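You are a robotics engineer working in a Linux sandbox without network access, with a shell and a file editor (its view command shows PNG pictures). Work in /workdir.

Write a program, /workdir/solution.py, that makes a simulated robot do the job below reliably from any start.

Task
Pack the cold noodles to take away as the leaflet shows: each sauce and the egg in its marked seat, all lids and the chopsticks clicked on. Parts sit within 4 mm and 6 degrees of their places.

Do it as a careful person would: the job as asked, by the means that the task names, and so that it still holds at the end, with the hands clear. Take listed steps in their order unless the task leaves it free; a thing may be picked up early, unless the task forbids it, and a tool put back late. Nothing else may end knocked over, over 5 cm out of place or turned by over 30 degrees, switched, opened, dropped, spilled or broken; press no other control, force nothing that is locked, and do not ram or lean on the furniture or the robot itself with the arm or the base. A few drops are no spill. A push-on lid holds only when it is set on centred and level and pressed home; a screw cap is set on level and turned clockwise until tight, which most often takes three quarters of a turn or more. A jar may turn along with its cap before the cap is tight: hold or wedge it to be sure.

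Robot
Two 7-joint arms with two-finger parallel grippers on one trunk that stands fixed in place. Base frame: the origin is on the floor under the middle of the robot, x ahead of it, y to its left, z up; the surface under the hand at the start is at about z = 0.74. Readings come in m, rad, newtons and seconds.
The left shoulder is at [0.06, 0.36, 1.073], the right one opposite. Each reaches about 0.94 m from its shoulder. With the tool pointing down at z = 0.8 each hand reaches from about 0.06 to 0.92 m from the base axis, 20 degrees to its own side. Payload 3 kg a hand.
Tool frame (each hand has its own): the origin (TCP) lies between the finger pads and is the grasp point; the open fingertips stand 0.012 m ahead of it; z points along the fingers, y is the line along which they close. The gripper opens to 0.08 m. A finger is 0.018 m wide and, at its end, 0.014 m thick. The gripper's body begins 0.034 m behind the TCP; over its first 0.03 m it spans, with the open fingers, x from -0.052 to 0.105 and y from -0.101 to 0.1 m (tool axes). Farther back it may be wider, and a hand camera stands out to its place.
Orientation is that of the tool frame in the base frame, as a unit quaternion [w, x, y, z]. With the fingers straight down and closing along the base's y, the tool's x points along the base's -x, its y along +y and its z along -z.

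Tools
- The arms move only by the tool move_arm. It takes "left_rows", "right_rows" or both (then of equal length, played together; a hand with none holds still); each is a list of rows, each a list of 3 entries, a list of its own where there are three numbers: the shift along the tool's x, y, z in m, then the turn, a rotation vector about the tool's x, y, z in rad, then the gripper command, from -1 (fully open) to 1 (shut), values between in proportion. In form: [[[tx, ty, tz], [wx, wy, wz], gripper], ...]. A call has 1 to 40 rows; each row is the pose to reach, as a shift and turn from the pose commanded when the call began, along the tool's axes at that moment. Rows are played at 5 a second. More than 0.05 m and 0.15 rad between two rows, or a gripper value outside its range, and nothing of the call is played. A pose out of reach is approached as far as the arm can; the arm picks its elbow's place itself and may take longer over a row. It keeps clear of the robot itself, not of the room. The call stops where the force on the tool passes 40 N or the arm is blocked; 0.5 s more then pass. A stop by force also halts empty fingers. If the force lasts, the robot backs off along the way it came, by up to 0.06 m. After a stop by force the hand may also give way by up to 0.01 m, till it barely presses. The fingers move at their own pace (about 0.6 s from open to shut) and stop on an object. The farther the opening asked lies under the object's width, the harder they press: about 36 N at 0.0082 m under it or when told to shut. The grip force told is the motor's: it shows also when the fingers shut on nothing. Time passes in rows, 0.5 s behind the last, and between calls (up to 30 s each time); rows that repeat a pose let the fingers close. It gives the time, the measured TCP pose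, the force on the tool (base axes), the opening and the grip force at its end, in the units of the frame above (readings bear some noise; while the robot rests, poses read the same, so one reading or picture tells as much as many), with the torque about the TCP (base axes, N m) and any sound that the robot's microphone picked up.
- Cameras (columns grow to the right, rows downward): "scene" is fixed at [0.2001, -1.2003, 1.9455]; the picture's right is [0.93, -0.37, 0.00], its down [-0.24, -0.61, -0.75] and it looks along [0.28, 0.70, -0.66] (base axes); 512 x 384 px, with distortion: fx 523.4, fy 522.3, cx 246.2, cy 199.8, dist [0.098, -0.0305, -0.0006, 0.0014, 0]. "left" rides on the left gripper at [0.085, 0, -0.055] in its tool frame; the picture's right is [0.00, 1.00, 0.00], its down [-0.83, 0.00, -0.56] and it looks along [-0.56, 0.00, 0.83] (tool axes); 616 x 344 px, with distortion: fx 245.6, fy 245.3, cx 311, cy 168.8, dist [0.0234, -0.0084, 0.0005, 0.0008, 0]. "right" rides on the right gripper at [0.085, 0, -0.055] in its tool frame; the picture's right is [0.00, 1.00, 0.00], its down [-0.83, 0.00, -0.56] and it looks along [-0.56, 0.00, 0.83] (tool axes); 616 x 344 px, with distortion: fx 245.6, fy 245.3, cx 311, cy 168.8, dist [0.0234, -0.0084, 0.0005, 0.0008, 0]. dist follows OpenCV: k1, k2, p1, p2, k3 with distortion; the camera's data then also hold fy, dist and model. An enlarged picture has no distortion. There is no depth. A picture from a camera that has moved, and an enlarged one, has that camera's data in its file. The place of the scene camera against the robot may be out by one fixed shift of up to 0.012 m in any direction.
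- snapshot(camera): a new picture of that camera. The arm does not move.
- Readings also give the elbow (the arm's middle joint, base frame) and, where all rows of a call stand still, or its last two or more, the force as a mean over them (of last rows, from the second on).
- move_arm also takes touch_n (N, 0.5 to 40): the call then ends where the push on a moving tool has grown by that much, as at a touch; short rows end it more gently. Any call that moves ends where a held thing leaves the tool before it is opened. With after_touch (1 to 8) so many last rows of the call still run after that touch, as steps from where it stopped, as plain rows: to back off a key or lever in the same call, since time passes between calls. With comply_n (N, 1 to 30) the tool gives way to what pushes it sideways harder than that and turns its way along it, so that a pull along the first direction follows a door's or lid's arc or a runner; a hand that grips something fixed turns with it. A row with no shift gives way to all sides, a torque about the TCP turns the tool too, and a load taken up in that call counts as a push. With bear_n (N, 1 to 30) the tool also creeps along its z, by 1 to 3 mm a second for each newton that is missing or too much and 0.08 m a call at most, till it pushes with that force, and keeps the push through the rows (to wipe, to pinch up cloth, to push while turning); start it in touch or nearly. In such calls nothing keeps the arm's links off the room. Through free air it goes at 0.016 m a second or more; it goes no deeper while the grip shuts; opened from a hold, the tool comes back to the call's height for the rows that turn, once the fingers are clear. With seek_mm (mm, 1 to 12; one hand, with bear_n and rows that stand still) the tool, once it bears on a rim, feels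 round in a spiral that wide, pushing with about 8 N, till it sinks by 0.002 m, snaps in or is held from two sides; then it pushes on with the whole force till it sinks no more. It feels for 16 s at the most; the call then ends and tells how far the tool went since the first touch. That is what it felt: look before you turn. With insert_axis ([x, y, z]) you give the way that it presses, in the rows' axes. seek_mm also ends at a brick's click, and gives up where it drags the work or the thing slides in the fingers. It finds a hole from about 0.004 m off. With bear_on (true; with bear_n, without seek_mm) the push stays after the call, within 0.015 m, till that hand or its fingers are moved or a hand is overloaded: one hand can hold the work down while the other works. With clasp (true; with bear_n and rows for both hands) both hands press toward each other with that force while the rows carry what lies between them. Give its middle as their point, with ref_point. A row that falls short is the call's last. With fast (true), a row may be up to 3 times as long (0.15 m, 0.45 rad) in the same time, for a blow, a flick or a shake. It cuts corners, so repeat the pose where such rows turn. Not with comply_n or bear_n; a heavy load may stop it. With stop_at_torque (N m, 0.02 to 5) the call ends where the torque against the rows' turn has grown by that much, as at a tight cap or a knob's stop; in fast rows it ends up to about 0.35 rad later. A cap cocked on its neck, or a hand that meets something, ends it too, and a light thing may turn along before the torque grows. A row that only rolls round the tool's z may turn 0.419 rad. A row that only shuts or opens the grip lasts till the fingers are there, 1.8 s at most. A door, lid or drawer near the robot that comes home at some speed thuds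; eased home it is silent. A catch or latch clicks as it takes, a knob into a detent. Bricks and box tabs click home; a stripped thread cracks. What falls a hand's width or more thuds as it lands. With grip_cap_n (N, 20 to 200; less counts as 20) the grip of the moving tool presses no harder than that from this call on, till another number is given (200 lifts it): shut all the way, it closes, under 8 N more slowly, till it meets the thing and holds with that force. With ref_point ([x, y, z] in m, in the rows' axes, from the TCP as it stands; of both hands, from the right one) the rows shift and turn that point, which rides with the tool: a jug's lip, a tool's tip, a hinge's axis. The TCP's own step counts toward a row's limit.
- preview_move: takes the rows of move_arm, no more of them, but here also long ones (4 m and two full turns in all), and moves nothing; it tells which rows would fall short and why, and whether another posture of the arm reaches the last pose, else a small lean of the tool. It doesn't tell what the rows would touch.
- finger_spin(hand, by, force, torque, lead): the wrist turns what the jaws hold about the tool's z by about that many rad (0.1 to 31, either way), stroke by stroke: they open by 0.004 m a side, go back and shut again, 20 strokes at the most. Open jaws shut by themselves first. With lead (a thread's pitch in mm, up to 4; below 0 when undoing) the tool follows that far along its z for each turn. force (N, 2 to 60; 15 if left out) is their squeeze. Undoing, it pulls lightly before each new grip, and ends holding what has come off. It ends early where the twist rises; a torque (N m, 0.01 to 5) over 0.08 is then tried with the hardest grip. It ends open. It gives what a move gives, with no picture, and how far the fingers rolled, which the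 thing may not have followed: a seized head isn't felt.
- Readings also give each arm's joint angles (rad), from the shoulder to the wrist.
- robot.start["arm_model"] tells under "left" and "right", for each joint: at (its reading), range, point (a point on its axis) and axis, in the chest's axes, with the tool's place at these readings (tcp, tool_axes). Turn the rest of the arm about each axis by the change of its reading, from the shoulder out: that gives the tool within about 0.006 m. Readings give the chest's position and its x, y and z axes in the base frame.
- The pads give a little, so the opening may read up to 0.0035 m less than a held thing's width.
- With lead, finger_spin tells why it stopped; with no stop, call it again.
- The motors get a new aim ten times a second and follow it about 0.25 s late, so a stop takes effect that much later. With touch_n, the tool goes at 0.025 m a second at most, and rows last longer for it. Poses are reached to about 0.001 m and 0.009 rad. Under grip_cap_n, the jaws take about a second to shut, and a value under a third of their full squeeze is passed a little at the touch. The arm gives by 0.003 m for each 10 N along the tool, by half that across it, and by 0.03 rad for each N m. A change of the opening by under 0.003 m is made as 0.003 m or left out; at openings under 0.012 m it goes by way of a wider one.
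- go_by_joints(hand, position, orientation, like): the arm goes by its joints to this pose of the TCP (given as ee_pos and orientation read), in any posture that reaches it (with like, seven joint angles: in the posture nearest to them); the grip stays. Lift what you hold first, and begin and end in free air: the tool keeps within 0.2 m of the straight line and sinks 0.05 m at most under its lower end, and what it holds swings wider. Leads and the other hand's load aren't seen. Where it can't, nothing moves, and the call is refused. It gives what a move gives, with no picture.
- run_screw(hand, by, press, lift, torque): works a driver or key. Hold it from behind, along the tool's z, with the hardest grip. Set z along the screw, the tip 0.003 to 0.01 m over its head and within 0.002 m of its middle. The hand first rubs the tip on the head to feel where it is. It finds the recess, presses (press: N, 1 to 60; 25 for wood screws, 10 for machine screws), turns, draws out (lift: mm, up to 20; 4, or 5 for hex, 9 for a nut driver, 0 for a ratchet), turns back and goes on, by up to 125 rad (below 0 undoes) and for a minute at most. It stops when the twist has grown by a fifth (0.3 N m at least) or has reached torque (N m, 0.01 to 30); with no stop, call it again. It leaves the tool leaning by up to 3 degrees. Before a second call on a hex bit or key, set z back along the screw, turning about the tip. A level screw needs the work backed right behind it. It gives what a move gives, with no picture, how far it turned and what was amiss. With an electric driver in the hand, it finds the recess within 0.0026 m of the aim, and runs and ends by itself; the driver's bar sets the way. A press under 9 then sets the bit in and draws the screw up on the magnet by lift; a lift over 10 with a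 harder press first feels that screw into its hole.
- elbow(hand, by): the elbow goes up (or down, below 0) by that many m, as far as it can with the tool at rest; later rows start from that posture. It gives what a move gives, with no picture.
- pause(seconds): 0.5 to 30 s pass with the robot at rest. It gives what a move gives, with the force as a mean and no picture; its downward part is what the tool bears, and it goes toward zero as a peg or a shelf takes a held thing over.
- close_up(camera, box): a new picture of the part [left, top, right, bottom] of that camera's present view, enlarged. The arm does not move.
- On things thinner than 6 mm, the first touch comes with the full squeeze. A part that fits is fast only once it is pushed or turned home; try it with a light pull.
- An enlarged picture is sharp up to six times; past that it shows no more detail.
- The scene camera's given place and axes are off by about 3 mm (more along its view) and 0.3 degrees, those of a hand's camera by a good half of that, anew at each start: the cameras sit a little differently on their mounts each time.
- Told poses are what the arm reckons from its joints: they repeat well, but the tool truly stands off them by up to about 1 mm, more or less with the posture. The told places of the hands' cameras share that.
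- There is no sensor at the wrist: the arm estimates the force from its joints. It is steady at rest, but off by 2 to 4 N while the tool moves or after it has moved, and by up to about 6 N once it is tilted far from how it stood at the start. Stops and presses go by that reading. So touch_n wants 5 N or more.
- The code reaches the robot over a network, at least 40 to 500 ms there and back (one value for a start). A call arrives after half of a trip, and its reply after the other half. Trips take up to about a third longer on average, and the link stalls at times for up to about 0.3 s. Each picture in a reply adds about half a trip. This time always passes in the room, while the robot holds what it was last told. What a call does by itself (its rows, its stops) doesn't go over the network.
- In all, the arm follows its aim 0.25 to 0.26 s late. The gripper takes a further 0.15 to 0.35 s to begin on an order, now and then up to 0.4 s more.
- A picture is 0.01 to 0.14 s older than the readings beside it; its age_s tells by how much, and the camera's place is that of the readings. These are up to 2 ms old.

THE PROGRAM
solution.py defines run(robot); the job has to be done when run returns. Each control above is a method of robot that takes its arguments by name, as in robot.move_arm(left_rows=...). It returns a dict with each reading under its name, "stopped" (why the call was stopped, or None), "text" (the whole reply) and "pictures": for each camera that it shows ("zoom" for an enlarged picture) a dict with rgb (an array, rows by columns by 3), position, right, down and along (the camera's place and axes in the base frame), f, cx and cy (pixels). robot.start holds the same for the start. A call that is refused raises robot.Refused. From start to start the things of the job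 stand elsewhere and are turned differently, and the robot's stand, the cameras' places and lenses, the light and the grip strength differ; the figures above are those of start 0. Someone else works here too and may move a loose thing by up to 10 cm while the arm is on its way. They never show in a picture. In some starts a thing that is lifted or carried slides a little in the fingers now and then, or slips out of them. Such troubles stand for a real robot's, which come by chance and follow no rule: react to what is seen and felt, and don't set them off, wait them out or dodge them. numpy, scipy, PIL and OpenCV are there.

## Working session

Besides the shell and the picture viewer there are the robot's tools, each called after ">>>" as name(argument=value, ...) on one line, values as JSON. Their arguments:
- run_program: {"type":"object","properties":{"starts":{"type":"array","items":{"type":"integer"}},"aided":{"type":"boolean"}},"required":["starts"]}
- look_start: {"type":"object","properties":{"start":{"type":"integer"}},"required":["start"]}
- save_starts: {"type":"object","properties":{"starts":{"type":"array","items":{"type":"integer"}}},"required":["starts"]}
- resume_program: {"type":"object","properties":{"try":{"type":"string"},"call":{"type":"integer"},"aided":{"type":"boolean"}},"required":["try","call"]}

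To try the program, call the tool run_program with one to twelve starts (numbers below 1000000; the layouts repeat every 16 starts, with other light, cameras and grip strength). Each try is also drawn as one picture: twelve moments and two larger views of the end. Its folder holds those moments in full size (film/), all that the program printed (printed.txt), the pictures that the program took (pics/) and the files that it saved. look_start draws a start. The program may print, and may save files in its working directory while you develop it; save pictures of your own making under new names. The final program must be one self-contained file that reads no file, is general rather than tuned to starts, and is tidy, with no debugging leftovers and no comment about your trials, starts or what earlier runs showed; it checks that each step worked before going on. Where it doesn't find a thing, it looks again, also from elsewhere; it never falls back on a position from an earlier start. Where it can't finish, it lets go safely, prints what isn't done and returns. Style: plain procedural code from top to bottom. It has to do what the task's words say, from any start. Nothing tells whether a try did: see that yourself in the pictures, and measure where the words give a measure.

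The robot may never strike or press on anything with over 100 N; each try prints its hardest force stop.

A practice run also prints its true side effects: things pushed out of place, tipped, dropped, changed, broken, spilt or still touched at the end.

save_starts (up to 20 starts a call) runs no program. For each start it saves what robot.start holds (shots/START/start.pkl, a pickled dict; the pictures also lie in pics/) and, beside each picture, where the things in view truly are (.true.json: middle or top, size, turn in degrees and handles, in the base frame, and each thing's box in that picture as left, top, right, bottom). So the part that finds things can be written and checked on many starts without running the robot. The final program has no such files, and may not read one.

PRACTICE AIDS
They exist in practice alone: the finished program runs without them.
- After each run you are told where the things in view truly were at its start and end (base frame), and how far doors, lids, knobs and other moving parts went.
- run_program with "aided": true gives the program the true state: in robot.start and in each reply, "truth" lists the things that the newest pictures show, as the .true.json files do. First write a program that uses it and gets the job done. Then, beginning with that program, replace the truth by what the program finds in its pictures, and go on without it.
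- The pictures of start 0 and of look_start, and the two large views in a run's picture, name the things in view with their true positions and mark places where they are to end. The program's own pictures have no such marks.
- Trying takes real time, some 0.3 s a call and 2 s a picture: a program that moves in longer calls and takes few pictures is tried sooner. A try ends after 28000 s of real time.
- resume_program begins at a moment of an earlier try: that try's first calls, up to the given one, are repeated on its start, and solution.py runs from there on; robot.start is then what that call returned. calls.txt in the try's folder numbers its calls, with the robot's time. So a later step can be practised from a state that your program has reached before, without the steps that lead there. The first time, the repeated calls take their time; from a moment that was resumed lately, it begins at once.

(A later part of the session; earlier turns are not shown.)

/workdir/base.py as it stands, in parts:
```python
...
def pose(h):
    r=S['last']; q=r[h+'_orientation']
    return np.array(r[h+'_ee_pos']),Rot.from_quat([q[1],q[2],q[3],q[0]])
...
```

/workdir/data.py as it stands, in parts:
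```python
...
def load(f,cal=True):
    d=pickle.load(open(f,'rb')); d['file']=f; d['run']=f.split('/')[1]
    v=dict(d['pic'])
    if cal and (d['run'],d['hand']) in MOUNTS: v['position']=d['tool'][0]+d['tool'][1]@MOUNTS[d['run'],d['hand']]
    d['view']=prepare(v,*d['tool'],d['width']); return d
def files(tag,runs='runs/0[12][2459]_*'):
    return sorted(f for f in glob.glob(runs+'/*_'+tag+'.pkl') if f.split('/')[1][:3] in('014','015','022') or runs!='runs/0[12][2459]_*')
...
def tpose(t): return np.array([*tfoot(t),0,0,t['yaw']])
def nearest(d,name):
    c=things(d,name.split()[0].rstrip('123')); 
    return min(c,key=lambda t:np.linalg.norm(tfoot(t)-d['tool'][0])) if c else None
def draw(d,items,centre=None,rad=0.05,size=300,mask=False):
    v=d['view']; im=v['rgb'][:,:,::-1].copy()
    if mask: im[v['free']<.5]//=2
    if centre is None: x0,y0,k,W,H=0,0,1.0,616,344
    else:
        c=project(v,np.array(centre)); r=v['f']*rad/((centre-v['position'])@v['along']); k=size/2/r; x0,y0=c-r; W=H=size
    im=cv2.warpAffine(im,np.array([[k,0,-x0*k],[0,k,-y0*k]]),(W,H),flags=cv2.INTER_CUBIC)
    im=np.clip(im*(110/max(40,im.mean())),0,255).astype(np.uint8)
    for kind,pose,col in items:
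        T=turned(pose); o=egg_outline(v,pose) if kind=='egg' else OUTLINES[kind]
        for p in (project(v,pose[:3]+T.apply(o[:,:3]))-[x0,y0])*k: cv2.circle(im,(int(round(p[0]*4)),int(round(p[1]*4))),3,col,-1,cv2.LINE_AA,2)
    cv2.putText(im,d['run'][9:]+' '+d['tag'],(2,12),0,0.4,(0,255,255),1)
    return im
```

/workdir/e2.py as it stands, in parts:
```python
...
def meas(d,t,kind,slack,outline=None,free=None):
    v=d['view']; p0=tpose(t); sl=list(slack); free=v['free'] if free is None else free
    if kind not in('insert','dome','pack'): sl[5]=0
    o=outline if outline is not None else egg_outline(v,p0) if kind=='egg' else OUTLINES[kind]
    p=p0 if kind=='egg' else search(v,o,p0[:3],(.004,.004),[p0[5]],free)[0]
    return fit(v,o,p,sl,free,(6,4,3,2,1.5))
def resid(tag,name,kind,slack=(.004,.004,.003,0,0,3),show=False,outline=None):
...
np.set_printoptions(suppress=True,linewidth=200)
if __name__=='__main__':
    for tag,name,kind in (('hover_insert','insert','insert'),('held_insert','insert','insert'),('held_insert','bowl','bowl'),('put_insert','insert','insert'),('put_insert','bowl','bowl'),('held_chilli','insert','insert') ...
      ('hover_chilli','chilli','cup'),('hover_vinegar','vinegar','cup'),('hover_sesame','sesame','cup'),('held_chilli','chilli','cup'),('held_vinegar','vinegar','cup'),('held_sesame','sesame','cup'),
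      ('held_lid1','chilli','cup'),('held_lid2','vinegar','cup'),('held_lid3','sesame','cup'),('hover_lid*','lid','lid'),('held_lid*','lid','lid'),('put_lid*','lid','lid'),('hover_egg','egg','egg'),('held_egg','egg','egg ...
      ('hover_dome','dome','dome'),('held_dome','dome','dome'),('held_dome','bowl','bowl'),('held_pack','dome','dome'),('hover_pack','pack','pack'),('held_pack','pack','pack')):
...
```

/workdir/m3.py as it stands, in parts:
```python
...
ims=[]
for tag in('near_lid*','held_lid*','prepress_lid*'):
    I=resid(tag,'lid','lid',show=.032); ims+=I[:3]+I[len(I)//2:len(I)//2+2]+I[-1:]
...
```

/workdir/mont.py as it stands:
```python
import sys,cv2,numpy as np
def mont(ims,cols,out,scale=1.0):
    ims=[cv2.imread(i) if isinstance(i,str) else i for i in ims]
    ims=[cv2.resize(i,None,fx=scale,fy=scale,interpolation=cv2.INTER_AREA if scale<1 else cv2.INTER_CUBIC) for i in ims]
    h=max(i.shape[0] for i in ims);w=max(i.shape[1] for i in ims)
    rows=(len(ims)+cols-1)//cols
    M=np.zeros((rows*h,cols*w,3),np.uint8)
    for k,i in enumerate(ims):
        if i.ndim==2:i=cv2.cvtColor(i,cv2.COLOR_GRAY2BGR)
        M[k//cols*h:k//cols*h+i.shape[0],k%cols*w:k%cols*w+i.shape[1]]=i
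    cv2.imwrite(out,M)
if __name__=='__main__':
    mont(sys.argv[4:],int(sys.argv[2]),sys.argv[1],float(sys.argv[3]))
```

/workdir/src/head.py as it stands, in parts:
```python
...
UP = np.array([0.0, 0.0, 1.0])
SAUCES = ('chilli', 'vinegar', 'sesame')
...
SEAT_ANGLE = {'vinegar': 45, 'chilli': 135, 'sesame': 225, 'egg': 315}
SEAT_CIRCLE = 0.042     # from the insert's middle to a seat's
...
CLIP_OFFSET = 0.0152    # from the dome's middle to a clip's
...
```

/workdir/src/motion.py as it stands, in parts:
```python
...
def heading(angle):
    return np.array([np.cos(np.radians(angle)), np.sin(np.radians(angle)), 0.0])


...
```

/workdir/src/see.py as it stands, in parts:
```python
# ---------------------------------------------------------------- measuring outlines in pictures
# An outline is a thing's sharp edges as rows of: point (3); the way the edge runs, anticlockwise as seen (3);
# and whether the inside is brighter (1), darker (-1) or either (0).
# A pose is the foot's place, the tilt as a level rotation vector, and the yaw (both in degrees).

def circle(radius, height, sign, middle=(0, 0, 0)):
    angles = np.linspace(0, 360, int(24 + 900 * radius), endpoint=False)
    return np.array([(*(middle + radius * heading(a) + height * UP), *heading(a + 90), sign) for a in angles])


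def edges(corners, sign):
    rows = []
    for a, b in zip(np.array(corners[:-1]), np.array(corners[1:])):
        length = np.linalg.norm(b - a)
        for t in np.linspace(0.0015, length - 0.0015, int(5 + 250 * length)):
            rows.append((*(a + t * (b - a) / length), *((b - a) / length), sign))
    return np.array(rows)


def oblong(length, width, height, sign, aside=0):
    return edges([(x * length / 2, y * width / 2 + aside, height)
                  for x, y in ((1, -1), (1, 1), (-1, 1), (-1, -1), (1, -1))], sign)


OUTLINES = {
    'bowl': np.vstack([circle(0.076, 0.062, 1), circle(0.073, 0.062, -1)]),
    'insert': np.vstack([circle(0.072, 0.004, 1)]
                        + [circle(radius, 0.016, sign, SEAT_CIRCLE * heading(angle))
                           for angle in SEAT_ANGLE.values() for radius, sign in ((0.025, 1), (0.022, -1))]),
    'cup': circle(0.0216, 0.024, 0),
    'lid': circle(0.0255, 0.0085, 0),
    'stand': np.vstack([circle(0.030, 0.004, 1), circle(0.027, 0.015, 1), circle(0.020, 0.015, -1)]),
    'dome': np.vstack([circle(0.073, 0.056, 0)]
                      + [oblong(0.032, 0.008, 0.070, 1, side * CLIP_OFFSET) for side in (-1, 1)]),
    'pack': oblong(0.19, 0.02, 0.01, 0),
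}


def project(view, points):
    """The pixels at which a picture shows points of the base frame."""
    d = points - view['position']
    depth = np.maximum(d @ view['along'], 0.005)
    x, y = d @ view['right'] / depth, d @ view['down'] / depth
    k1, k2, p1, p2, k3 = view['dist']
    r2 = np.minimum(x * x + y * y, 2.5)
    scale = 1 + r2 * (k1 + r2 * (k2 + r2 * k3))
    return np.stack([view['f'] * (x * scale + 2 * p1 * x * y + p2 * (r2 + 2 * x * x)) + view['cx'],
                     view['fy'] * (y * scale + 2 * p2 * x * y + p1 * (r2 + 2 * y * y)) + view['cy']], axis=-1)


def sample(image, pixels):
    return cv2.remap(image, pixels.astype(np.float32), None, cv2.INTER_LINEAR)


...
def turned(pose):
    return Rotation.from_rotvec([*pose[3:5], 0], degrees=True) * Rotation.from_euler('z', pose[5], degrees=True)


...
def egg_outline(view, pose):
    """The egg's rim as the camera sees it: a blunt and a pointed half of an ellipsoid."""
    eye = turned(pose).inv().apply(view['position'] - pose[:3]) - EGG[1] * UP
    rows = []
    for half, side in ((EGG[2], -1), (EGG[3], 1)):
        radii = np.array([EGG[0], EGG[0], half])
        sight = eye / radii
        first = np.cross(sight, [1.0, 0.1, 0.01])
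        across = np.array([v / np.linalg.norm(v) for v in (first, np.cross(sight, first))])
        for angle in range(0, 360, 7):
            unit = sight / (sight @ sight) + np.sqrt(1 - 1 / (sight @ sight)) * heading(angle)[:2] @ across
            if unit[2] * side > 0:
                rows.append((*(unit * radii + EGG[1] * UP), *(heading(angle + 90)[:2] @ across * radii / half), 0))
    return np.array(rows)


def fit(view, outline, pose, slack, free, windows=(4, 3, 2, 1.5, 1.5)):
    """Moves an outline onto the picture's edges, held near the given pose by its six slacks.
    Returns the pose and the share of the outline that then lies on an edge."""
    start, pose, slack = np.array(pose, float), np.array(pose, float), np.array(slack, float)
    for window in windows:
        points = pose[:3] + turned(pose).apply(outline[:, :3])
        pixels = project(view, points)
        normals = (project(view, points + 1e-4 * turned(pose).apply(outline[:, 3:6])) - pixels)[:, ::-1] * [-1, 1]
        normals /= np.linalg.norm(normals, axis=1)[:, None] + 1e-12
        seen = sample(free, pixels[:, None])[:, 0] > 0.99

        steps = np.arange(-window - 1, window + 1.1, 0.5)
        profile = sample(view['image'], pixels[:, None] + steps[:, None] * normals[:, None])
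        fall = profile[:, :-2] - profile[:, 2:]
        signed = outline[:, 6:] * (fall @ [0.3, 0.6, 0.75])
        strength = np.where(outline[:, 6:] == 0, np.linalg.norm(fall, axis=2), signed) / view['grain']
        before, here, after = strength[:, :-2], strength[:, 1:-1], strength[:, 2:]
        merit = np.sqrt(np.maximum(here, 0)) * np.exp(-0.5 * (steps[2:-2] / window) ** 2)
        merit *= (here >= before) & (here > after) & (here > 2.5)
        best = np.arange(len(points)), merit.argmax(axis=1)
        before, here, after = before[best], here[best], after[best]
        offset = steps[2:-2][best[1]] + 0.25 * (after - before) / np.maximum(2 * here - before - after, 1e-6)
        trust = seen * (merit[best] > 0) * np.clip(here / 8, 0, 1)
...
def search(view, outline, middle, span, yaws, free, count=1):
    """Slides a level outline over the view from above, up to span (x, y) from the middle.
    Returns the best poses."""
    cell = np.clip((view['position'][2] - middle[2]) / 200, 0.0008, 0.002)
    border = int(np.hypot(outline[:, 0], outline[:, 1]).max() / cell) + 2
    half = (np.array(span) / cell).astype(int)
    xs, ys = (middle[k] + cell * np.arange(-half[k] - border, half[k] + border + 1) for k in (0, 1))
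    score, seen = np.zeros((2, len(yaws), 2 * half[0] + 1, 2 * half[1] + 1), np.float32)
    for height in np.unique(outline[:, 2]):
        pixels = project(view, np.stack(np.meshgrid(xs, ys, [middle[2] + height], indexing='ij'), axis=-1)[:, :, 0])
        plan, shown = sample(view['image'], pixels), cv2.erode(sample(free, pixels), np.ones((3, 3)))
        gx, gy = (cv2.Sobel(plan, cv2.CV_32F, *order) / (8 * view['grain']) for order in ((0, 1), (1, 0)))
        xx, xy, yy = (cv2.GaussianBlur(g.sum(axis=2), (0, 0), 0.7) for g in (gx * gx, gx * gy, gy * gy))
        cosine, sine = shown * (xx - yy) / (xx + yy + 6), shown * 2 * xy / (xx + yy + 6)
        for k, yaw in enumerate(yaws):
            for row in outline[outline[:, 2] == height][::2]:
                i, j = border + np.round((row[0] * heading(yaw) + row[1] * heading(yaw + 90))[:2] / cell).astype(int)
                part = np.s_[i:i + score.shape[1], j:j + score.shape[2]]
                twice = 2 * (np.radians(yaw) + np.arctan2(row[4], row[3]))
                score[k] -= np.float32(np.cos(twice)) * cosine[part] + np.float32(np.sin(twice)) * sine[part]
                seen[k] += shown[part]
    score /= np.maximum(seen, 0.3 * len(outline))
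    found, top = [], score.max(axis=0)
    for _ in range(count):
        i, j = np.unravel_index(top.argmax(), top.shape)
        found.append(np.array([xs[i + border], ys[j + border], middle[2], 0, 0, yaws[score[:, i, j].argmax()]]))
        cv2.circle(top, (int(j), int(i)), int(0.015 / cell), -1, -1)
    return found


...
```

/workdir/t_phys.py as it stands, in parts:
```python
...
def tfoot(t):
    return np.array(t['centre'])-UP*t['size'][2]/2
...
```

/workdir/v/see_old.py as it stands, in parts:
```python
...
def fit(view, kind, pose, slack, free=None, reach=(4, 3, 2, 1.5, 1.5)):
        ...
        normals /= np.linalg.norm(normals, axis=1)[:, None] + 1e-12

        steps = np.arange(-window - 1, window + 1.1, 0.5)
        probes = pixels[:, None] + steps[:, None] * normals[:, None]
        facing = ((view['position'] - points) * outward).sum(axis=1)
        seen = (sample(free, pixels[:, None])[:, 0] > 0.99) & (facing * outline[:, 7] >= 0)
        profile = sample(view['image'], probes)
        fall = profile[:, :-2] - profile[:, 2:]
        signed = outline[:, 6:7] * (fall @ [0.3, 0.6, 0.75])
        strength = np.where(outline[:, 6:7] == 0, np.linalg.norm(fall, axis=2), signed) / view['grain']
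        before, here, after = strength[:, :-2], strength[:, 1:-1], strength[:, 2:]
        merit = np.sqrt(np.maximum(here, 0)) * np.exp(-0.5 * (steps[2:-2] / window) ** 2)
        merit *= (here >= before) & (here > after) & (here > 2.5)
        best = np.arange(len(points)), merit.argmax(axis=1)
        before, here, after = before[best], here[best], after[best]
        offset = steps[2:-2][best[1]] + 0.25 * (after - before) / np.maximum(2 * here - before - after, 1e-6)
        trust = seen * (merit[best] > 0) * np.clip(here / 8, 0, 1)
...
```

View /workdir/v/a.png

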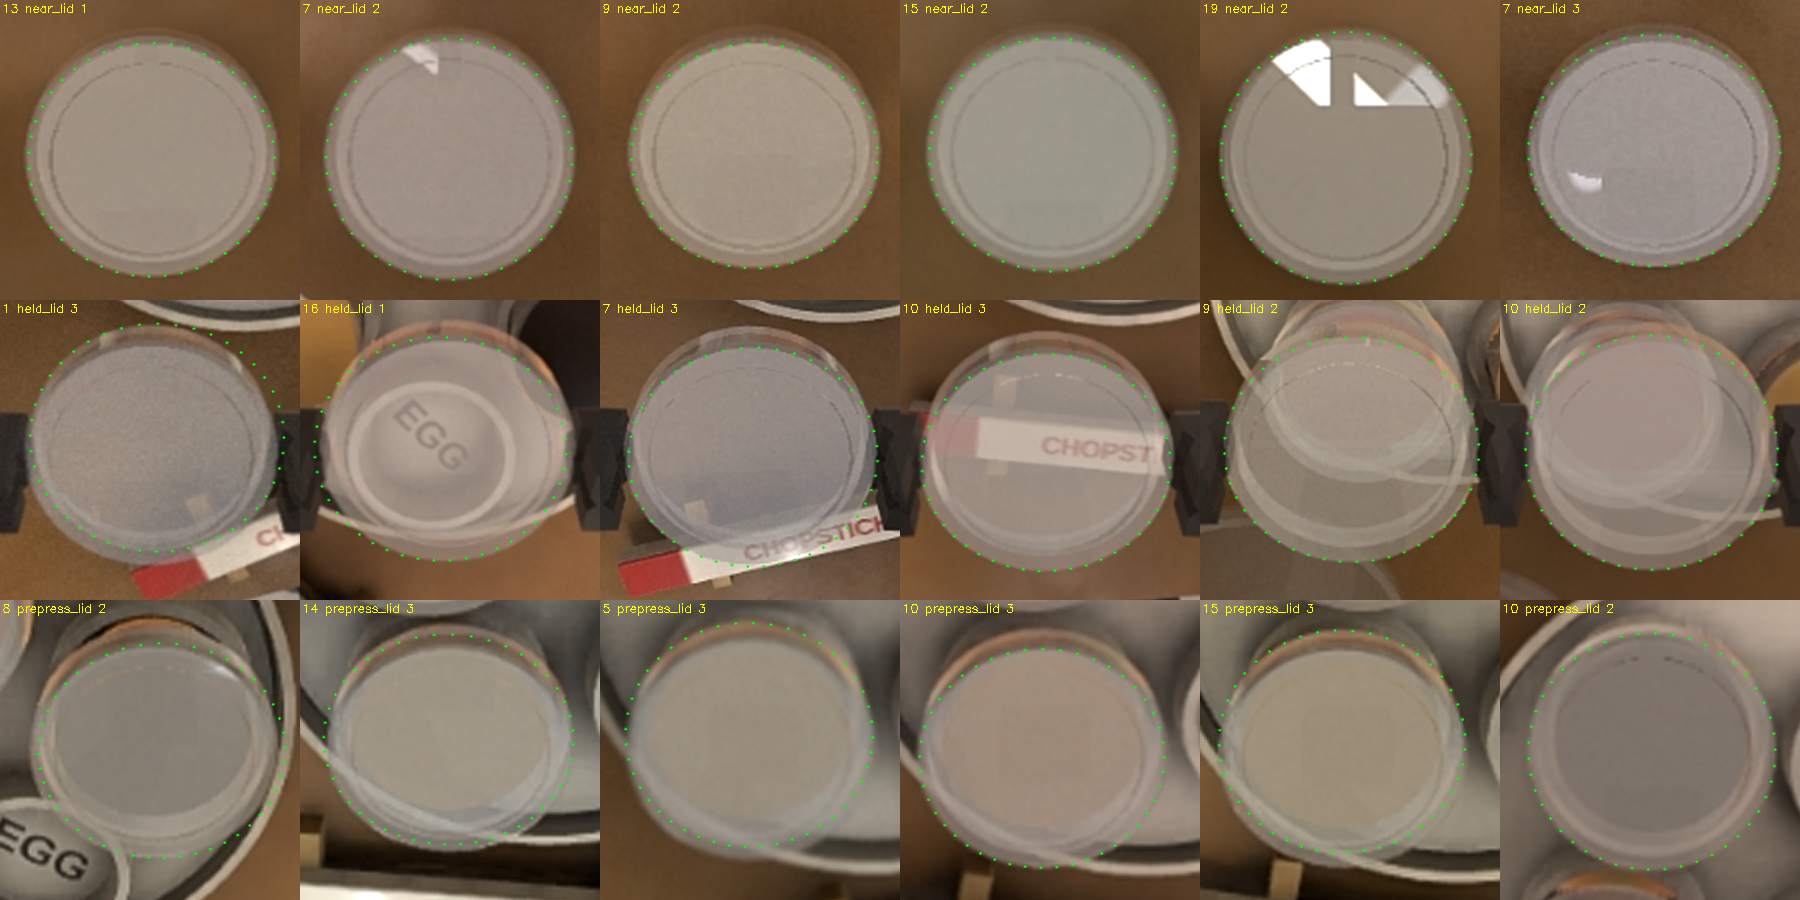

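```bash
cd /workdir && cat > e3.py <<'E'
from data import *
import sys
def emap(tags,name,rs,zs,sector,signed=False):
    acc=np.zeros((len(zs),len(rs))); n=np.zeros_like(acc)
    for tag in tags:
      for f in files(tag):
        d=load(f); t=nearest(d,name); v=d['view']
        if t is None or t['tilt']>2: continue
        foot=tfoot(t); az=np.degrees(np.arctan2(*(v['position']-foot)[1::-1]))
        for a in sector:
            P=foot+rs[None,:,None]*heading(az+a)+zs[:,None,None]*UP
            px=project(v,P); tn=project(v,P+1e-4*heading(az+a+90))-px; nr=tn[...,::-1]*[-1,1]; nr/=np.linalg.norm(nr,axis=2)[...,None]
            g=(sample(v['image'],px-.6*nr)-sample(v['image'],px+.6*nr))/v['grain']
            s=np.tanh(g.mean(2)/4) if signed else np.tanh(np.linalg.norm(g,axis=2)/8)
            w=sample(v['free'],px); acc+=s*w; n+=w
    return acc/np.maximum(n,1)
def show(m,rs,zs,title,signed,k=9):
    if signed: im=np.stack([np.clip(-m,0,1),np.zeros_like(m),np.clip(m,0,1)],-1)/np.abs(m).max(); im[...,1]=im.max(2)**2
    else: im=np.repeat(((m-m.min())/(m.max()-m.min()))[...,None],3,2)
    im=cv2.resize((im[::-1]*255).astype(np.uint8),None,fx=k,fy=k,interpolation=cv2.INTER_CUBIC)
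    for i,r in enumerate(rs):
        if round(r*1e4)%20==0: cv2.putText(im,'%d'%round(r*1e3),(i*k-3,im.shape[0]-8),0,.35,(0,255,255)); im[-5:,i*k+k//2]=(0,255,255)
    for i,z in enumerate(zs[::-1]):
        if round(z*1e4)%20==0: cv2.putText(im,'%d'%round(z*1e3),(6,i*k+8),0,.35,(0,255,255)); im[i*k+k//2,:5]=(0,255,255)
    cv2.putText(im,title,(25,12),0,.45,(0,255,0)); return im
NEAR,SIDE,FAR=range(-50,51,10),[*range(70,111,5),*range(250,291,5)],range(130,231,10)
if __name__=='__main__':
    rs=np.arange(.018,.029,.00025); zs=np.arange(-.002,.012,.0005); ims=[]
    for tags in(['near_lid*','hover_lid*'],['held_lid*'],['put_lid*','prepress_lid*']):
        for sec,nm in((NEAR,'near'),(SIDE,'side'),(FAR,'far')):
            ims.append(show(emap(tags,'lid',rs,zs,sec,True),rs,zs,tags[0]+nm,True,12))
    mont(ims,3,'v/a.png')
E
python e3.py
```

```text
(no output)
```

View /workdir/v/a.png

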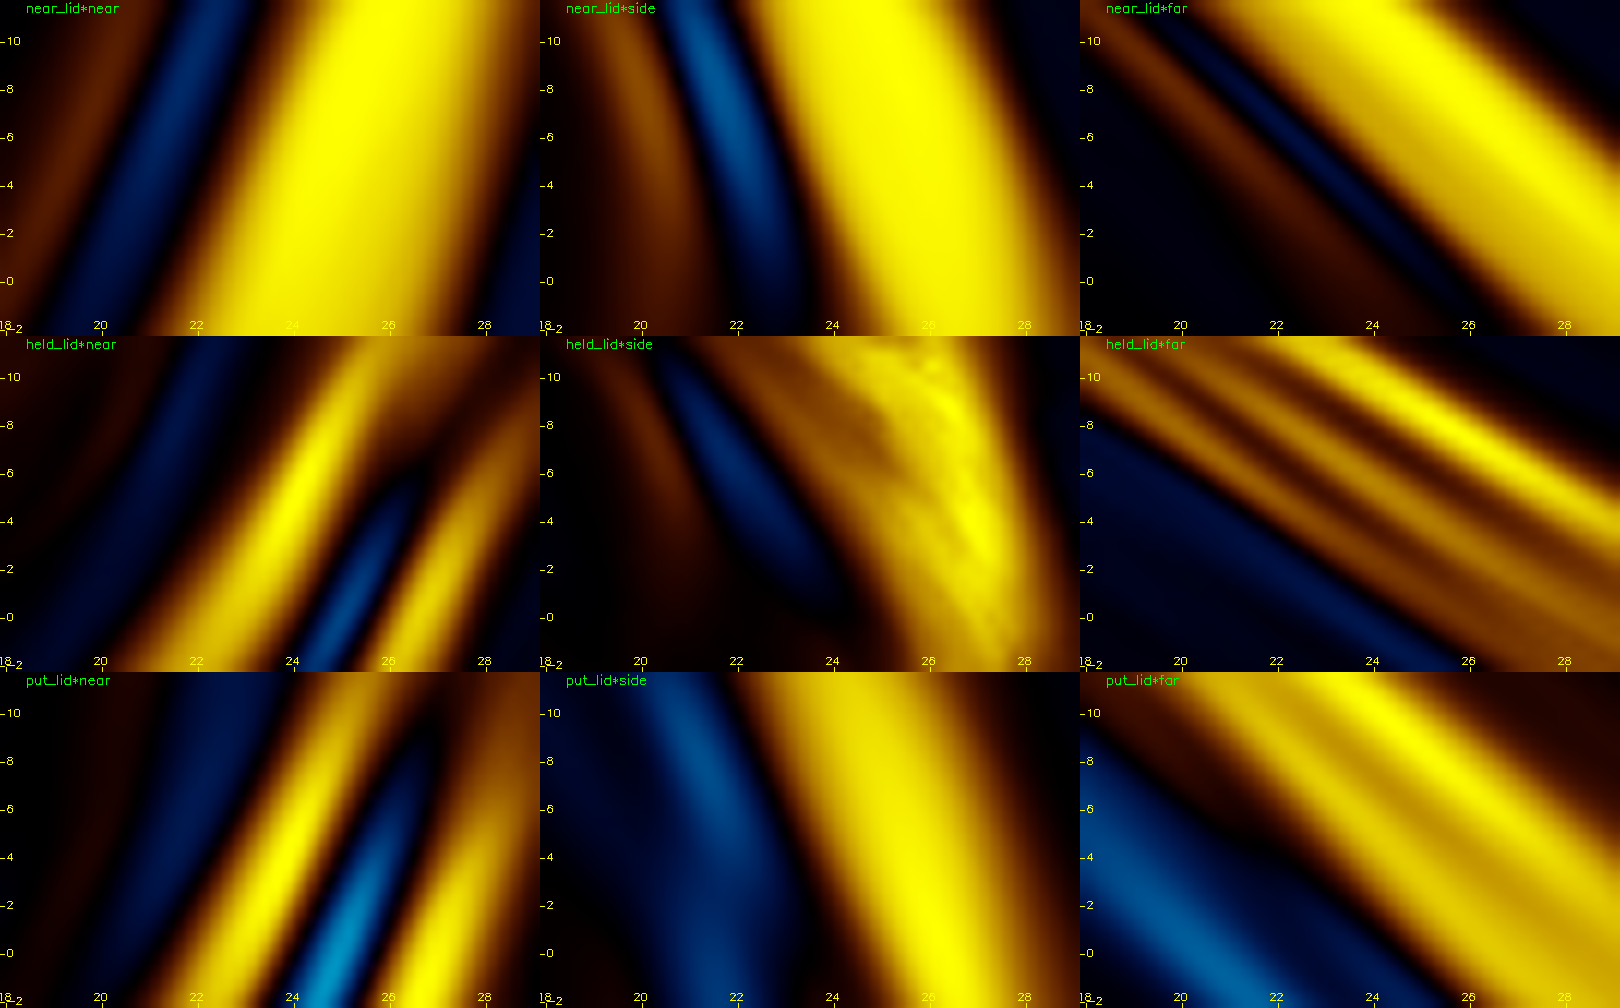

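```bash
cd /workdir && cat > m3.py <<'E'
from e3 import *
ims=[]
rs=np.arange(.066,.086,.0005); zs=np.arange(-.004,.066,.002)
for tags in(['near_dome','hover_dome','held_dome'],['put_dome','prepress_dome','held_pack']):
    for sec,nm in((NEAR,'near'),(SIDE,'side'),(FAR,'far')):
        ims.append(show(emap(tags,'dome',rs,zs,sec,True),rs,zs,tags[0]+nm,True,12))
mont(ims,3,'v/a.png')
ims=[]
for tag in('hover_dome','held_dome','prepress_dome','held_pack'):
    for f in files(tag)[2:14:5]:
        d=load(f); ims.append(draw(d,[]))
mont(ims,3,'v/b.png')
E
python m3.py
```

```text
(no output)
```

View /workdir/v/a.png

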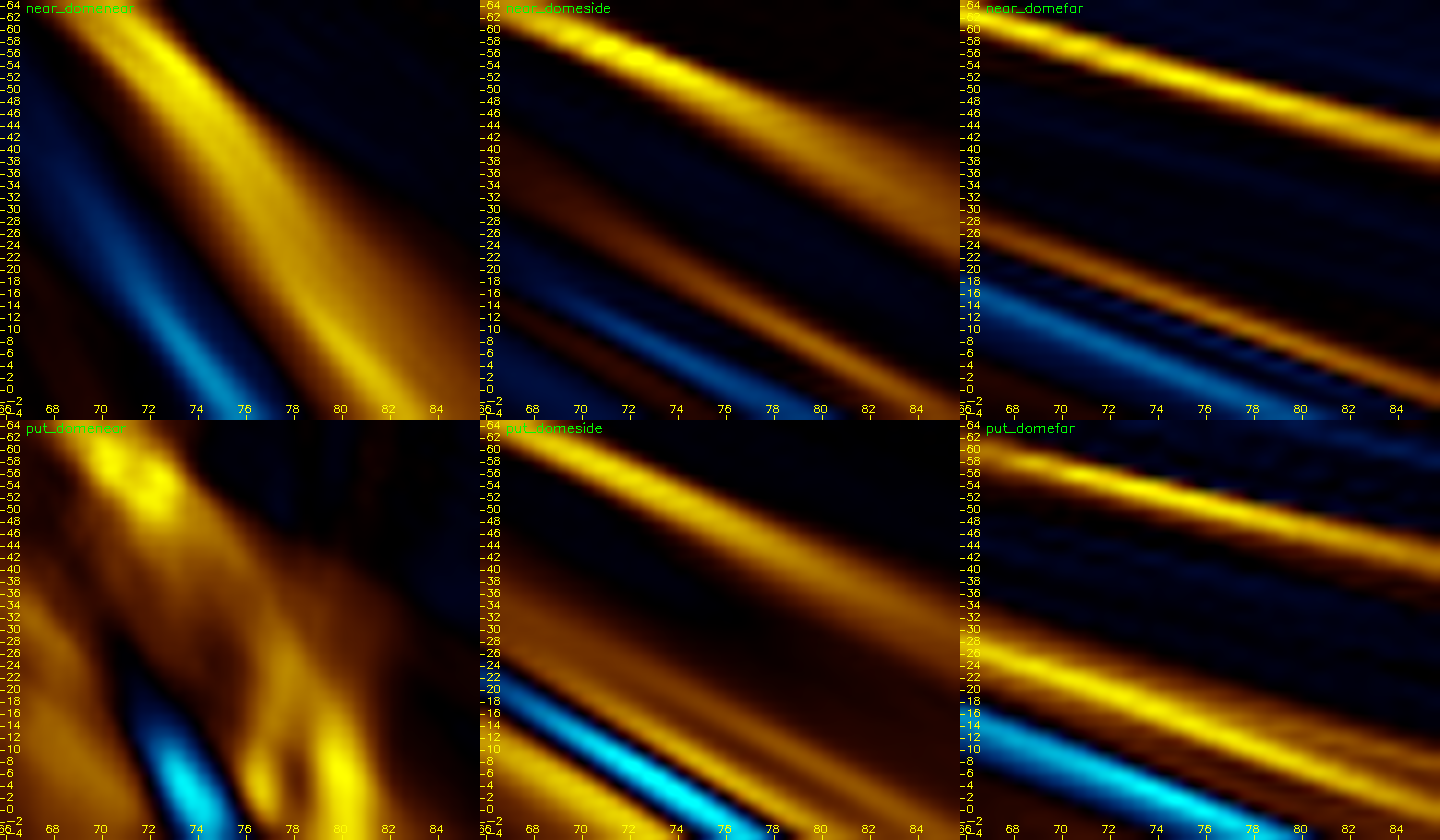

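View /workdir/v/b.png

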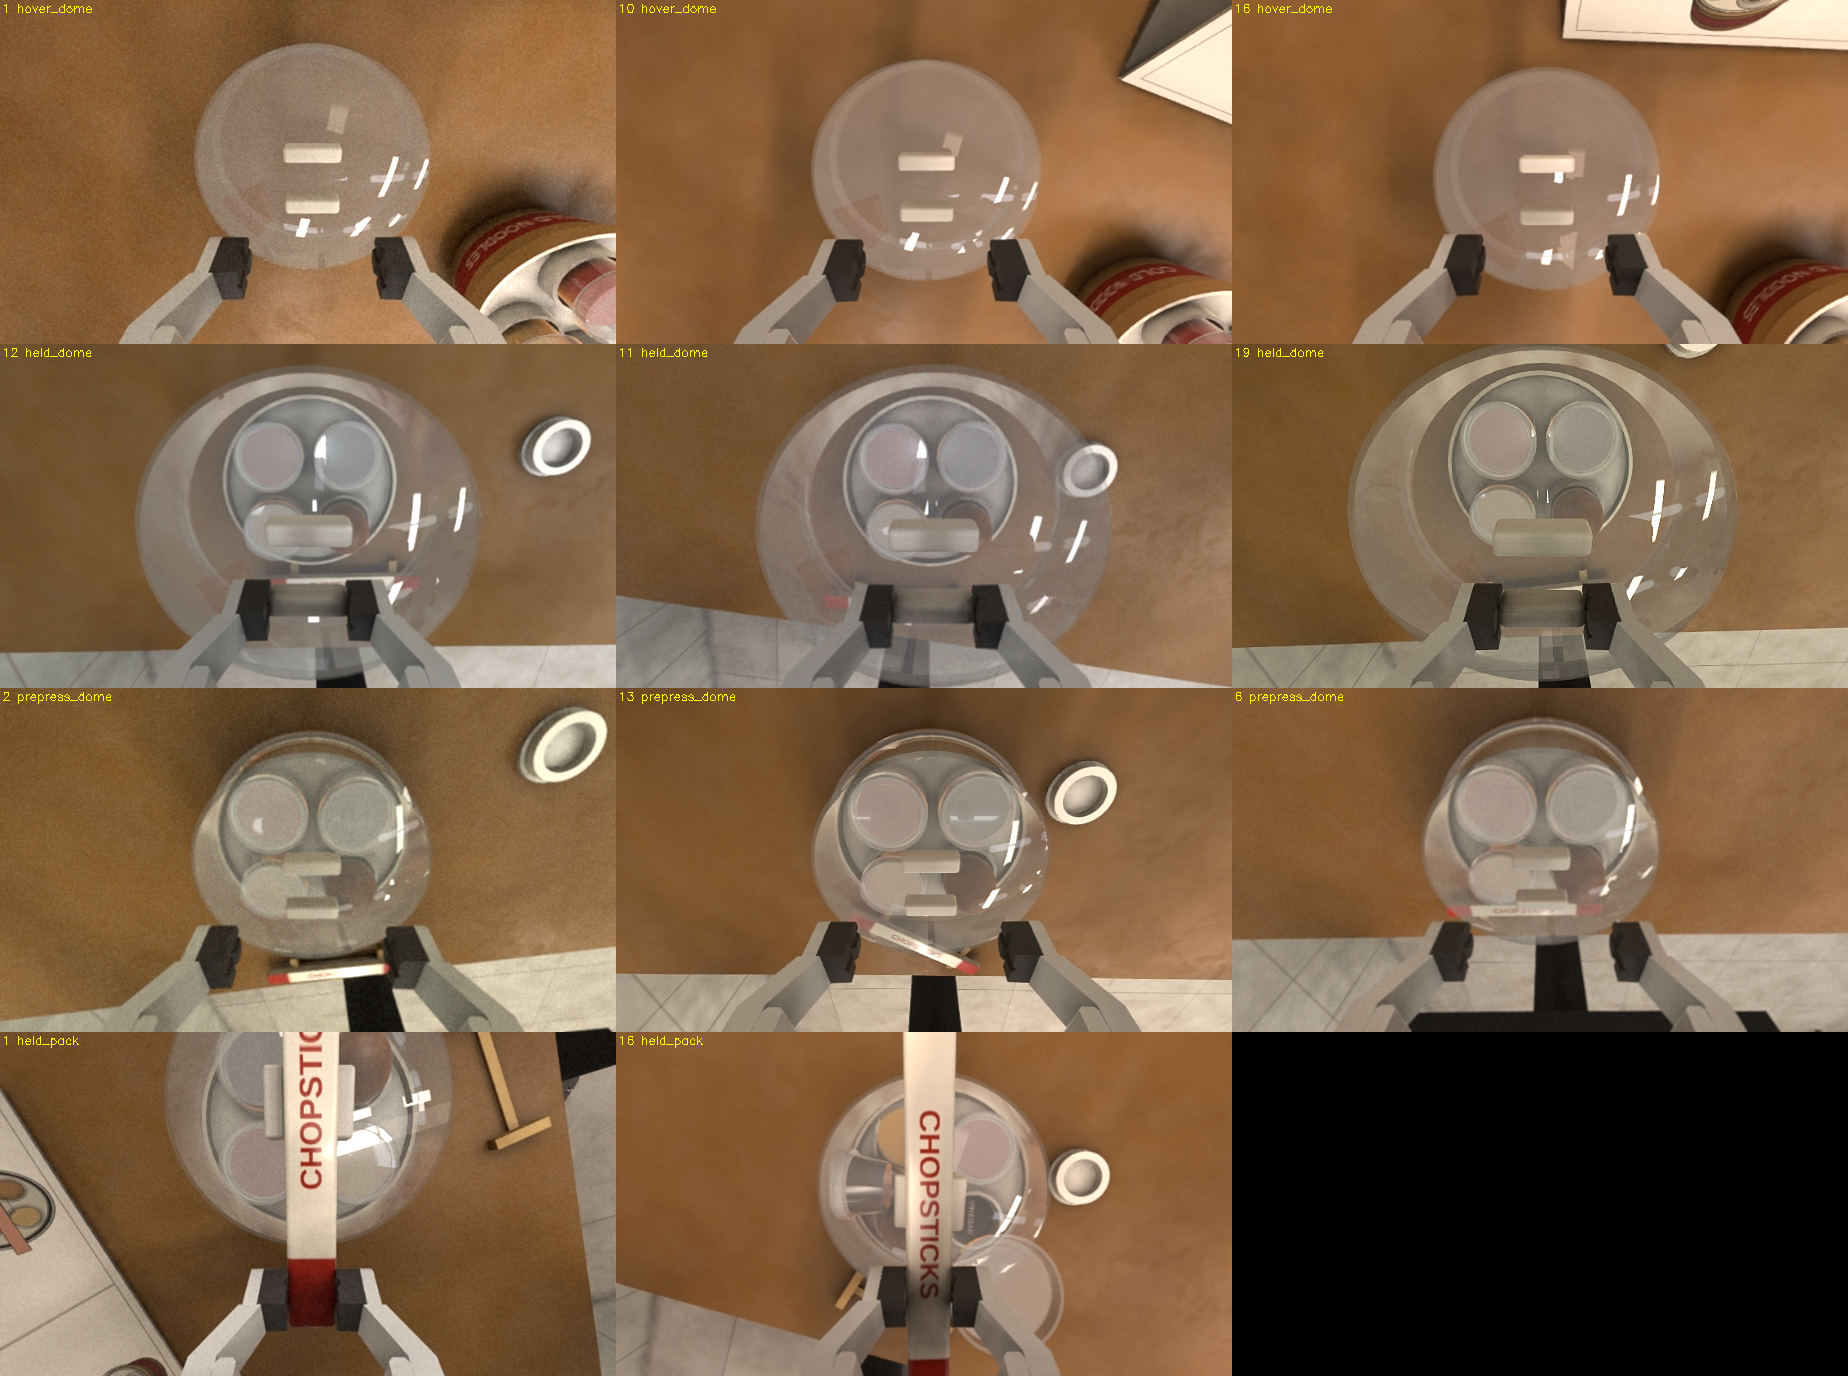

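```bash
cd /workdir && python - <<'E'
s=open('src/see.py').read()
a=s.index('# An outline is'); b=s.index('def project')
s=s[:a]+'''# An outline is a thing's sharp edges as rows of: point (3); the way the edge runs, anticlockwise as seen (3);
# whether the inside is brighter (1), darker (-1) or either (0); and whether the edge shows on the side
# toward the camera (1), on the far side (-1) or on both (0).
# A pose is the foot's place, the tilt as a level rotation vector, and the yaw (both in degrees).

def circle(radius, height, sign, side=0, middle=(0, 0, 0)):
    angles = np.linspace(0, 360, int(24 + 900 * radius), endpoint=False)
    return np.array([(*(middle + radius * heading(a) + height * UP), *heading(a + 90), sign, side) for a in angles])


def edges(corners, sign, side=0):
    rows = []
    for a, b in zip(np.array(corners[:-1]), np.array(corners[1:])):
        length = np.linalg.norm(b - a)
        for t in np.linspace(0.0015, length - 0.0015, int(5 + 250 * length)):
            rows.append((*(a + t * (b - a) / length), *((b - a) / length), sign, side))
    return np.array(rows)


def block(length, width, bottom, top, sign, aside=0):
    corners = np.array([(1, -1), (1, 1), (-1, 1), (-1, -1), (1, -1)]) * [length / 2, width / 2] + [0, aside]
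    return np.vstack([edges([(*corner, z) for corner in corners], sign, side) for z, side in ((bottom, 1), (top, -1))])


OUTLINES = {
    'bowl': np.vstack([circle(0.076, 0.062, 1), circle(0.073, 0.062, -1)]),
    'insert': np.vstack([circle(0.072, 0.004, 1)]
                        + [circle(radius, 0.016, sign, 0, SEAT_CIRCLE * heading(angle))
                           for angle in SEAT_ANGLE.values() for radius, sign in ((0.025, 1), (0.022, -1))]),
    'cup': circle(0.0216, 0.024, 0),
    'lid': np.vstack([circle(0.0243, 0.0062, 1), circle(0.0263, 0.0073, 1, -1), circle(0.0264, 0, 1, 1)]),
    'stand': np.vstack([circle(0.030, 0.004, 1), circle(0.027, 0.015, 1), circle(0.020, 0.015, -1)]),
    'dome': np.vstack([circle(0.072, 0.0555, 1), circle(0.080, 0.006, 1, 1)]
                      + [block(0.032, 0.008, 0.058, 0.0685, 1, side * CLIP_OFFSET) for side in (-1, 1)]),
    'pack': block(0.19, 0.02, 0.001, 0.009, 0),
}


def facing(view, outline, pose):
    """The rows of an outline that show from the camera's place."""
    toward = turned(pose).inv().apply(view['position'] - pose[:3]) - outline[:, :3]
    return outline[(np.cross(outline[:, 3:6], UP) * toward).sum(axis=1) * outline[:, 7] >= 0]


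'''+s[b:]
s=s.replace("*(heading(angle + 90)[:2] @ across * radii / half), 0))","*(heading(angle + 90)[:2] @ across * radii / half), 0, 0))")
s=s.replace("outline[:, 6:]","outline[:, 6:7]")
s=s.replace("""np.array(slack, float)
    for window""","""np.array(slack, float)
    outline = facing(view, outline, pose)
    for window""")
s=s.replace("""            for row in outline[outline[:, 2] == height][::2]:""","""            for row in facing(view, outline[outline[:, 2] == height], np.r_[middle, 0, 0, yaw])[::2]:""")
s=s.replace("np.maximum(seen, 0.3 * len(outline))","np.maximum(seen, 0.25 * len(outline))")
open('src/see.py','w').write(s)
E
cat > e8.py <<'E'
from e2 import *
def rel(tag,name,kind,other,okind,slack,windows=(6,4,3,2,1.5),outline=None,show=None):
    E=[];ims=[]
    for f in files(tag):
        d=load(f); t=nearest(d,name); v=d['view']
        o=other if isinstance(other,str) else other[d['tag'][-1]]; u=nearest(d,o)
        if t is None or u is None or t['tilt']>3 or d['run']=='022_start16' and int(f.split('/')[2][:3])>28: continue
        O=OUTLINES[kind] if outline is None else outline
        p0=tpose(t); p=search(v,O,p0[:3]+np.random.randn(3)*[.001,.001,.0007],(.006,.006),[p0[5]],v['free'])[0]
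        p,q=fit(v,O,p,slack,v['free'],windows)
        r,q2=meas(d,u,okind,(.004,.004,.001,0,0,3))
        y=d['arm']['yaw']; e=(p-p0)-(r-tpose(u))
        E.append([e[:3]@heading(y)*1000,e[:3]@heading(y+90)*1000,e[2]*1000,np.hypot(*p[3:5]),e[5],q,q2])
        if show: ims.append((-abs(E[-1][0]),draw(d,[(kind,p,(0,255,0))],np.array(t['centre']),show)))
    E=np.array(E); print('%-12s n=%d mean'%(tag,len(E)),E.mean(0).round(2),'sd',E.std(0).round(2),'max',np.abs(E[:,:3]).max(0).round(1),'qmin',E[:,5:].min(0).round(2))
    return [i for q,i in sorted(ims,key=lambda r:r[0])]
if __name__=='__main__':
    C={'1':'chilli','2':'vinegar','3':'sesame'}
    for w in((6,4,3,2,1.5),(3,2,1.5,1.5),(2,2,1.5)):
        for sl in((.003,.003,.002,0,0,0),(.003,.003,.0005,0,0,0)):
            print(w,sl); rel('held_lid*','lid','lid',C,'cup',sl,w); rel('put_lid*','lid','lid','bowl','bowl',sl,w)
    for s in SAUCES: rel('held_'+s,s,'cup','bowl','bowl',(.003,.003,.002,0,0,0))
    rel('held_dome','dome','dome','bowl','bowl',(.003,.003,.002,0,0,2)); rel('held_dome','dome','dome','bowl','bowl',(.003,.003,.002,2,2,2))
    rel('put_dome','dome','dome','bowl','bowl',(.003,.003,.002,0,0,2));rel('prepress_dome','dome','dome','bowl','bowl',(.003,.003,.002,0,0,2))
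    for a in(('hover_dome','dome','dome'),('hover_pack','pack','pack'),('near_lid*','lid','lid'),('held_pack','pack','pack'),('put_pack','pack','pack')): resid(*a)
E
python e8.py
```

```text
(6, 4, 3, 2, 1.5) (0.003, 0.003, 0.002, 0, 0, 0)
held_lid*    n=50 mean [ 0.32  0.1  -0.26  0.    0.    0.69  0.88] sd [0.63 0.51 0.55 0.   0.   0.12 0.12] max [2.1 1.6 1.3] qmin [0.25 0.44]
put_lid*     n=49 mean [ 0.18  0.08 -0.79  0.    0.    0.7   0.95] sd [0.62 0.45 0.65 0.   0.   0.12 0.04] max [1.6 1.  2.5] qmin [0.33 0.84]
(6, 4, 3, 2, 1.5) (0.003, 0.003, 0.0005, 0, 0, 0)
held_lid*    n=50 mean [ 0.19  0.11 -0.04  0.    0.    0.62  0.88] sd [0.75 0.52 0.68 0.   0.   0.14 0.12] max [1.9 1.8 1.9] qmin [0.22 0.44]
put_lid*     n=49 mean [-0.03  0.09 -0.12  0.    0.    0.61  0.95] sd [0.59 0.5  0.63 0.   0.   0.11 0.04] max [1.3 1.1 1.9] qmin [0.37 0.84]
(3, 2, 1.5, 1.5) (0.003, 0.003, 0.002, 0, 0, 0)
held_lid*    n=50 mean [ 0.34  0.09 -0.32  0.    0.    0.67  0.88] sd [0.58 0.5  0.58 0.   0.   0.11 0.12] max [2.2 1.6 1.5] qmin [0.21 0.44]
put_lid*     n=49 mean [ 0.16  0.07 -0.74  0.    0.    0.69  0.95] sd [0.61 0.44 0.65 0.   0.   0.12 0.04] max [2.3 1.  2.1] qmin [0.34 0.84]
(3, 2, 1.5, 1.5) (0.003, 0.003, 0.0005, 0, 0, 0)
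held_lid*    n=50 mean [ 0.21  0.13 -0.15  0.    0.    0.6   0.88] sd [0.73 0.63 0.64 0.   0.   0.17 0.12] max [1.7 1.8 1.4] qmin [0.19 0.44]
put_lid*     n=49 mean [-0.05  0.07 -0.14  0.    0.    0.61  0.95] sd [0.67 0.49 0.77 0.   0.   0.13 0.04] max [1.7 1.  2.1] qmin [0.34 0.84]
(2, 2, 1.5) (0.003, 0.003, 0.002, 0, 0, 0)
held_lid*    n=50 mean [ 0.18  0.14 -0.12  0.    0.    0.61  0.88] sd [0.81 0.65 0.58 0.   0.   0.16 0.12] max [2.2 1.6 1.5] qmin [0.17 0.44]
put_lid*     n=49 mean [ 0.16  0.08 -0.86  0.    0.    0.7   0.95] sd [0.63 0.47 0.61 0.   0.   0.12 0.04] max [2.5 1.  2.1] qmin [0.24 0.84]
(2, 2, 1.5) (0.003, 0.003, 0.0005, 0, 0, 0)
held_lid*    n=50 mean [0.2  0.24 0.04 0.   0.   0.57 0.88] sd [0.82 0.74 0.77 0.   0.   0.17 0.12] max [2.4 2.6 2.1] qmin [0.2  0.44]
put_lid*     n=49 mean [-0.08  0.11 -0.31  0.    0.    0.62  0.95] sd [0.66 0.49 0.73 0.   0.   0.15 0.04] max [2.  1.2 1.7] qmin [0.24 0.84]
held_chilli  n=17 mean [ 0.53  0.06 -0.22  0.    0.    0.71  0.93] sd [1.04 0.4  0.72 0.   0.   0.13 0.07] max [3.5 0.9 2. ] qmin [0.45 0.84]
held_vinegar n=17 mean [ 0.25  0.13 -0.26  0.    0.    0.79  0.93] sd [0.54 0.47 0.59 0.   0.   0.11 0.05] max [1.8 0.9 1.5] qmin [0.52 0.81]
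held_sesame  n=18 mean [ 0.54  0.02 -0.38  0.    0.    0.77  0.98] sd [1.   0.61 0.8  0.   0.   0.08 0.04] max [2.9 1.3 2.3] qmin [0.59 0.83]
held_dome    n=15 mean [ 0.07  0.23 -0.06  0.    0.1   0.47  0.91] sd [1.13 0.69 0.86 0.   0.48 0.08 0.05] max [2.3 1.4 2. ] qmin [0.28 0.77]
held_dome    n=15 mean [ 1.22  0.18 -0.53  0.99 -0.18  0.5   0.91] sd [1.14 0.65 0.79 0.52 0.32 0.07 0.05] max [2.9 1.5 1.8] qmin [0.33 0.77]
put_dome     n=15 mean [ 1.34  0.42 -1.13  0.    0.04  0.53  0.68] sd [1.43 0.4  0.44 0.   0.26 0.05 0.12] max [3.6 1.2 1.8] qmin [0.4  0.27]
prepress_dome n=14 mean [0.25 0.25 0.5  0.   0.06 0.47 0.59] sd [0.88 0.6  0.47 0.   0.24 0.05 0.12] max [3.3 1.7 1.2] qmin [0.34 0.22]
hover_dome     dome     n=16 mean [-0.81 -0.13  0.83  0.   -0.04  0.65] sd [0.81 0.34 0.49 0.   0.22 0.05] qmin 0.54
hover_pack     pack     n=10 mean [-0.17 -0.07 -0.9   0.    0.07  0.97] sd [0.35 0.42 0.27 0.   0.3  0.03] qmin 0.92
near_lid*      lid      n=29 mean [ 0.18 -0.08 -0.53  0.    0.    0.88] sd [0.6  0.55 0.3  0.   0.   0.08] qmin 0.72
held_pack      pack     n=10 mean [ 0.76 -0.06 -1.74  0.    0.05  0.68] sd [1.85 0.44 0.71 0.   0.3  0.14] qmin 0.52
put_pack       pack     n=2 mean [ 0.14  0.48 -1.01  0.    0.17  0.67] sd [0.36 0.42 0.19 0.   0.23 0.13] qmin 0.54
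```

```bash
cd /workdir && cat > m3.py <<'E'
from e3 import *
from e8 import *
ims=[]
rs=np.arange(.014,.028,.00025); zs=np.arange(-.002,.034,.001)
for s in SAUCES:
    for sec,nm in((NEAR,'near'),(SIDE,'side'),(FAR,'far')):
        ims.append(show(emap(['held_'+s,'near_'+s],s,rs,zs,sec,True),rs,zs,s+nm,True,9))
mont(ims,3,'v/a.png')
ims=[]
for s in SAUCES: ims+=rel('held_'+s,s,'cup','bowl','bowl',(.003,.003,.002,0,0,0),show=.036)[:2]
ims+=rel('held_dome','dome','dome','bowl','bowl',(.003,.003,.002,0,0,2),show=.11)[:6]
for tag in('near_dome','held_dome'):
  for f in files(tag)[:6]:
    d=load(f); t=nearest(d,'dome'); ims.append(draw(d,[('dome',tpose(t),(0,255,0))],tfoot(t)+.064*UP,.03))
mont(ims,6,'v/b.png')
E
sed -i 's/else OUTLINES\[kind\]$/else facing(v,OUTLINES[kind],pose)/' data.py; python m3.py
```

```text
held_chilli  n=17 mean [ 0.68 -0.04 -0.45  0.    0.    0.73  0.93] sd [0.75 0.74 0.7  0.   0.   0.11 0.07] max [2.2 2.7 1.9] qmin [0.47 0.84]
held_vinegar n=17 mean [ 0.27  0.13 -0.22  0.    0.    0.77  0.93] sd [0.72 0.48 0.4  0.   0.   0.16 0.05] max [2.  0.9 0.9] qmin [0.28 0.81]
held_sesame  n=18 mean [ 0.51 -0.1  -0.25  0.    0.    0.75  0.98] sd [0.76 0.56 0.57 0.   0.   0.13 0.04] max [2.  0.9 1.5] qmin [0.48 0.83]
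held_dome    n=15 mean [0.15 0.13 0.05 0.   0.03 0.43 0.91] sd [0.98 0.74 0.6  0.   0.36 0.1  0.05] max [2.2 1.6 1.7] qmin [0.27 0.77]
```

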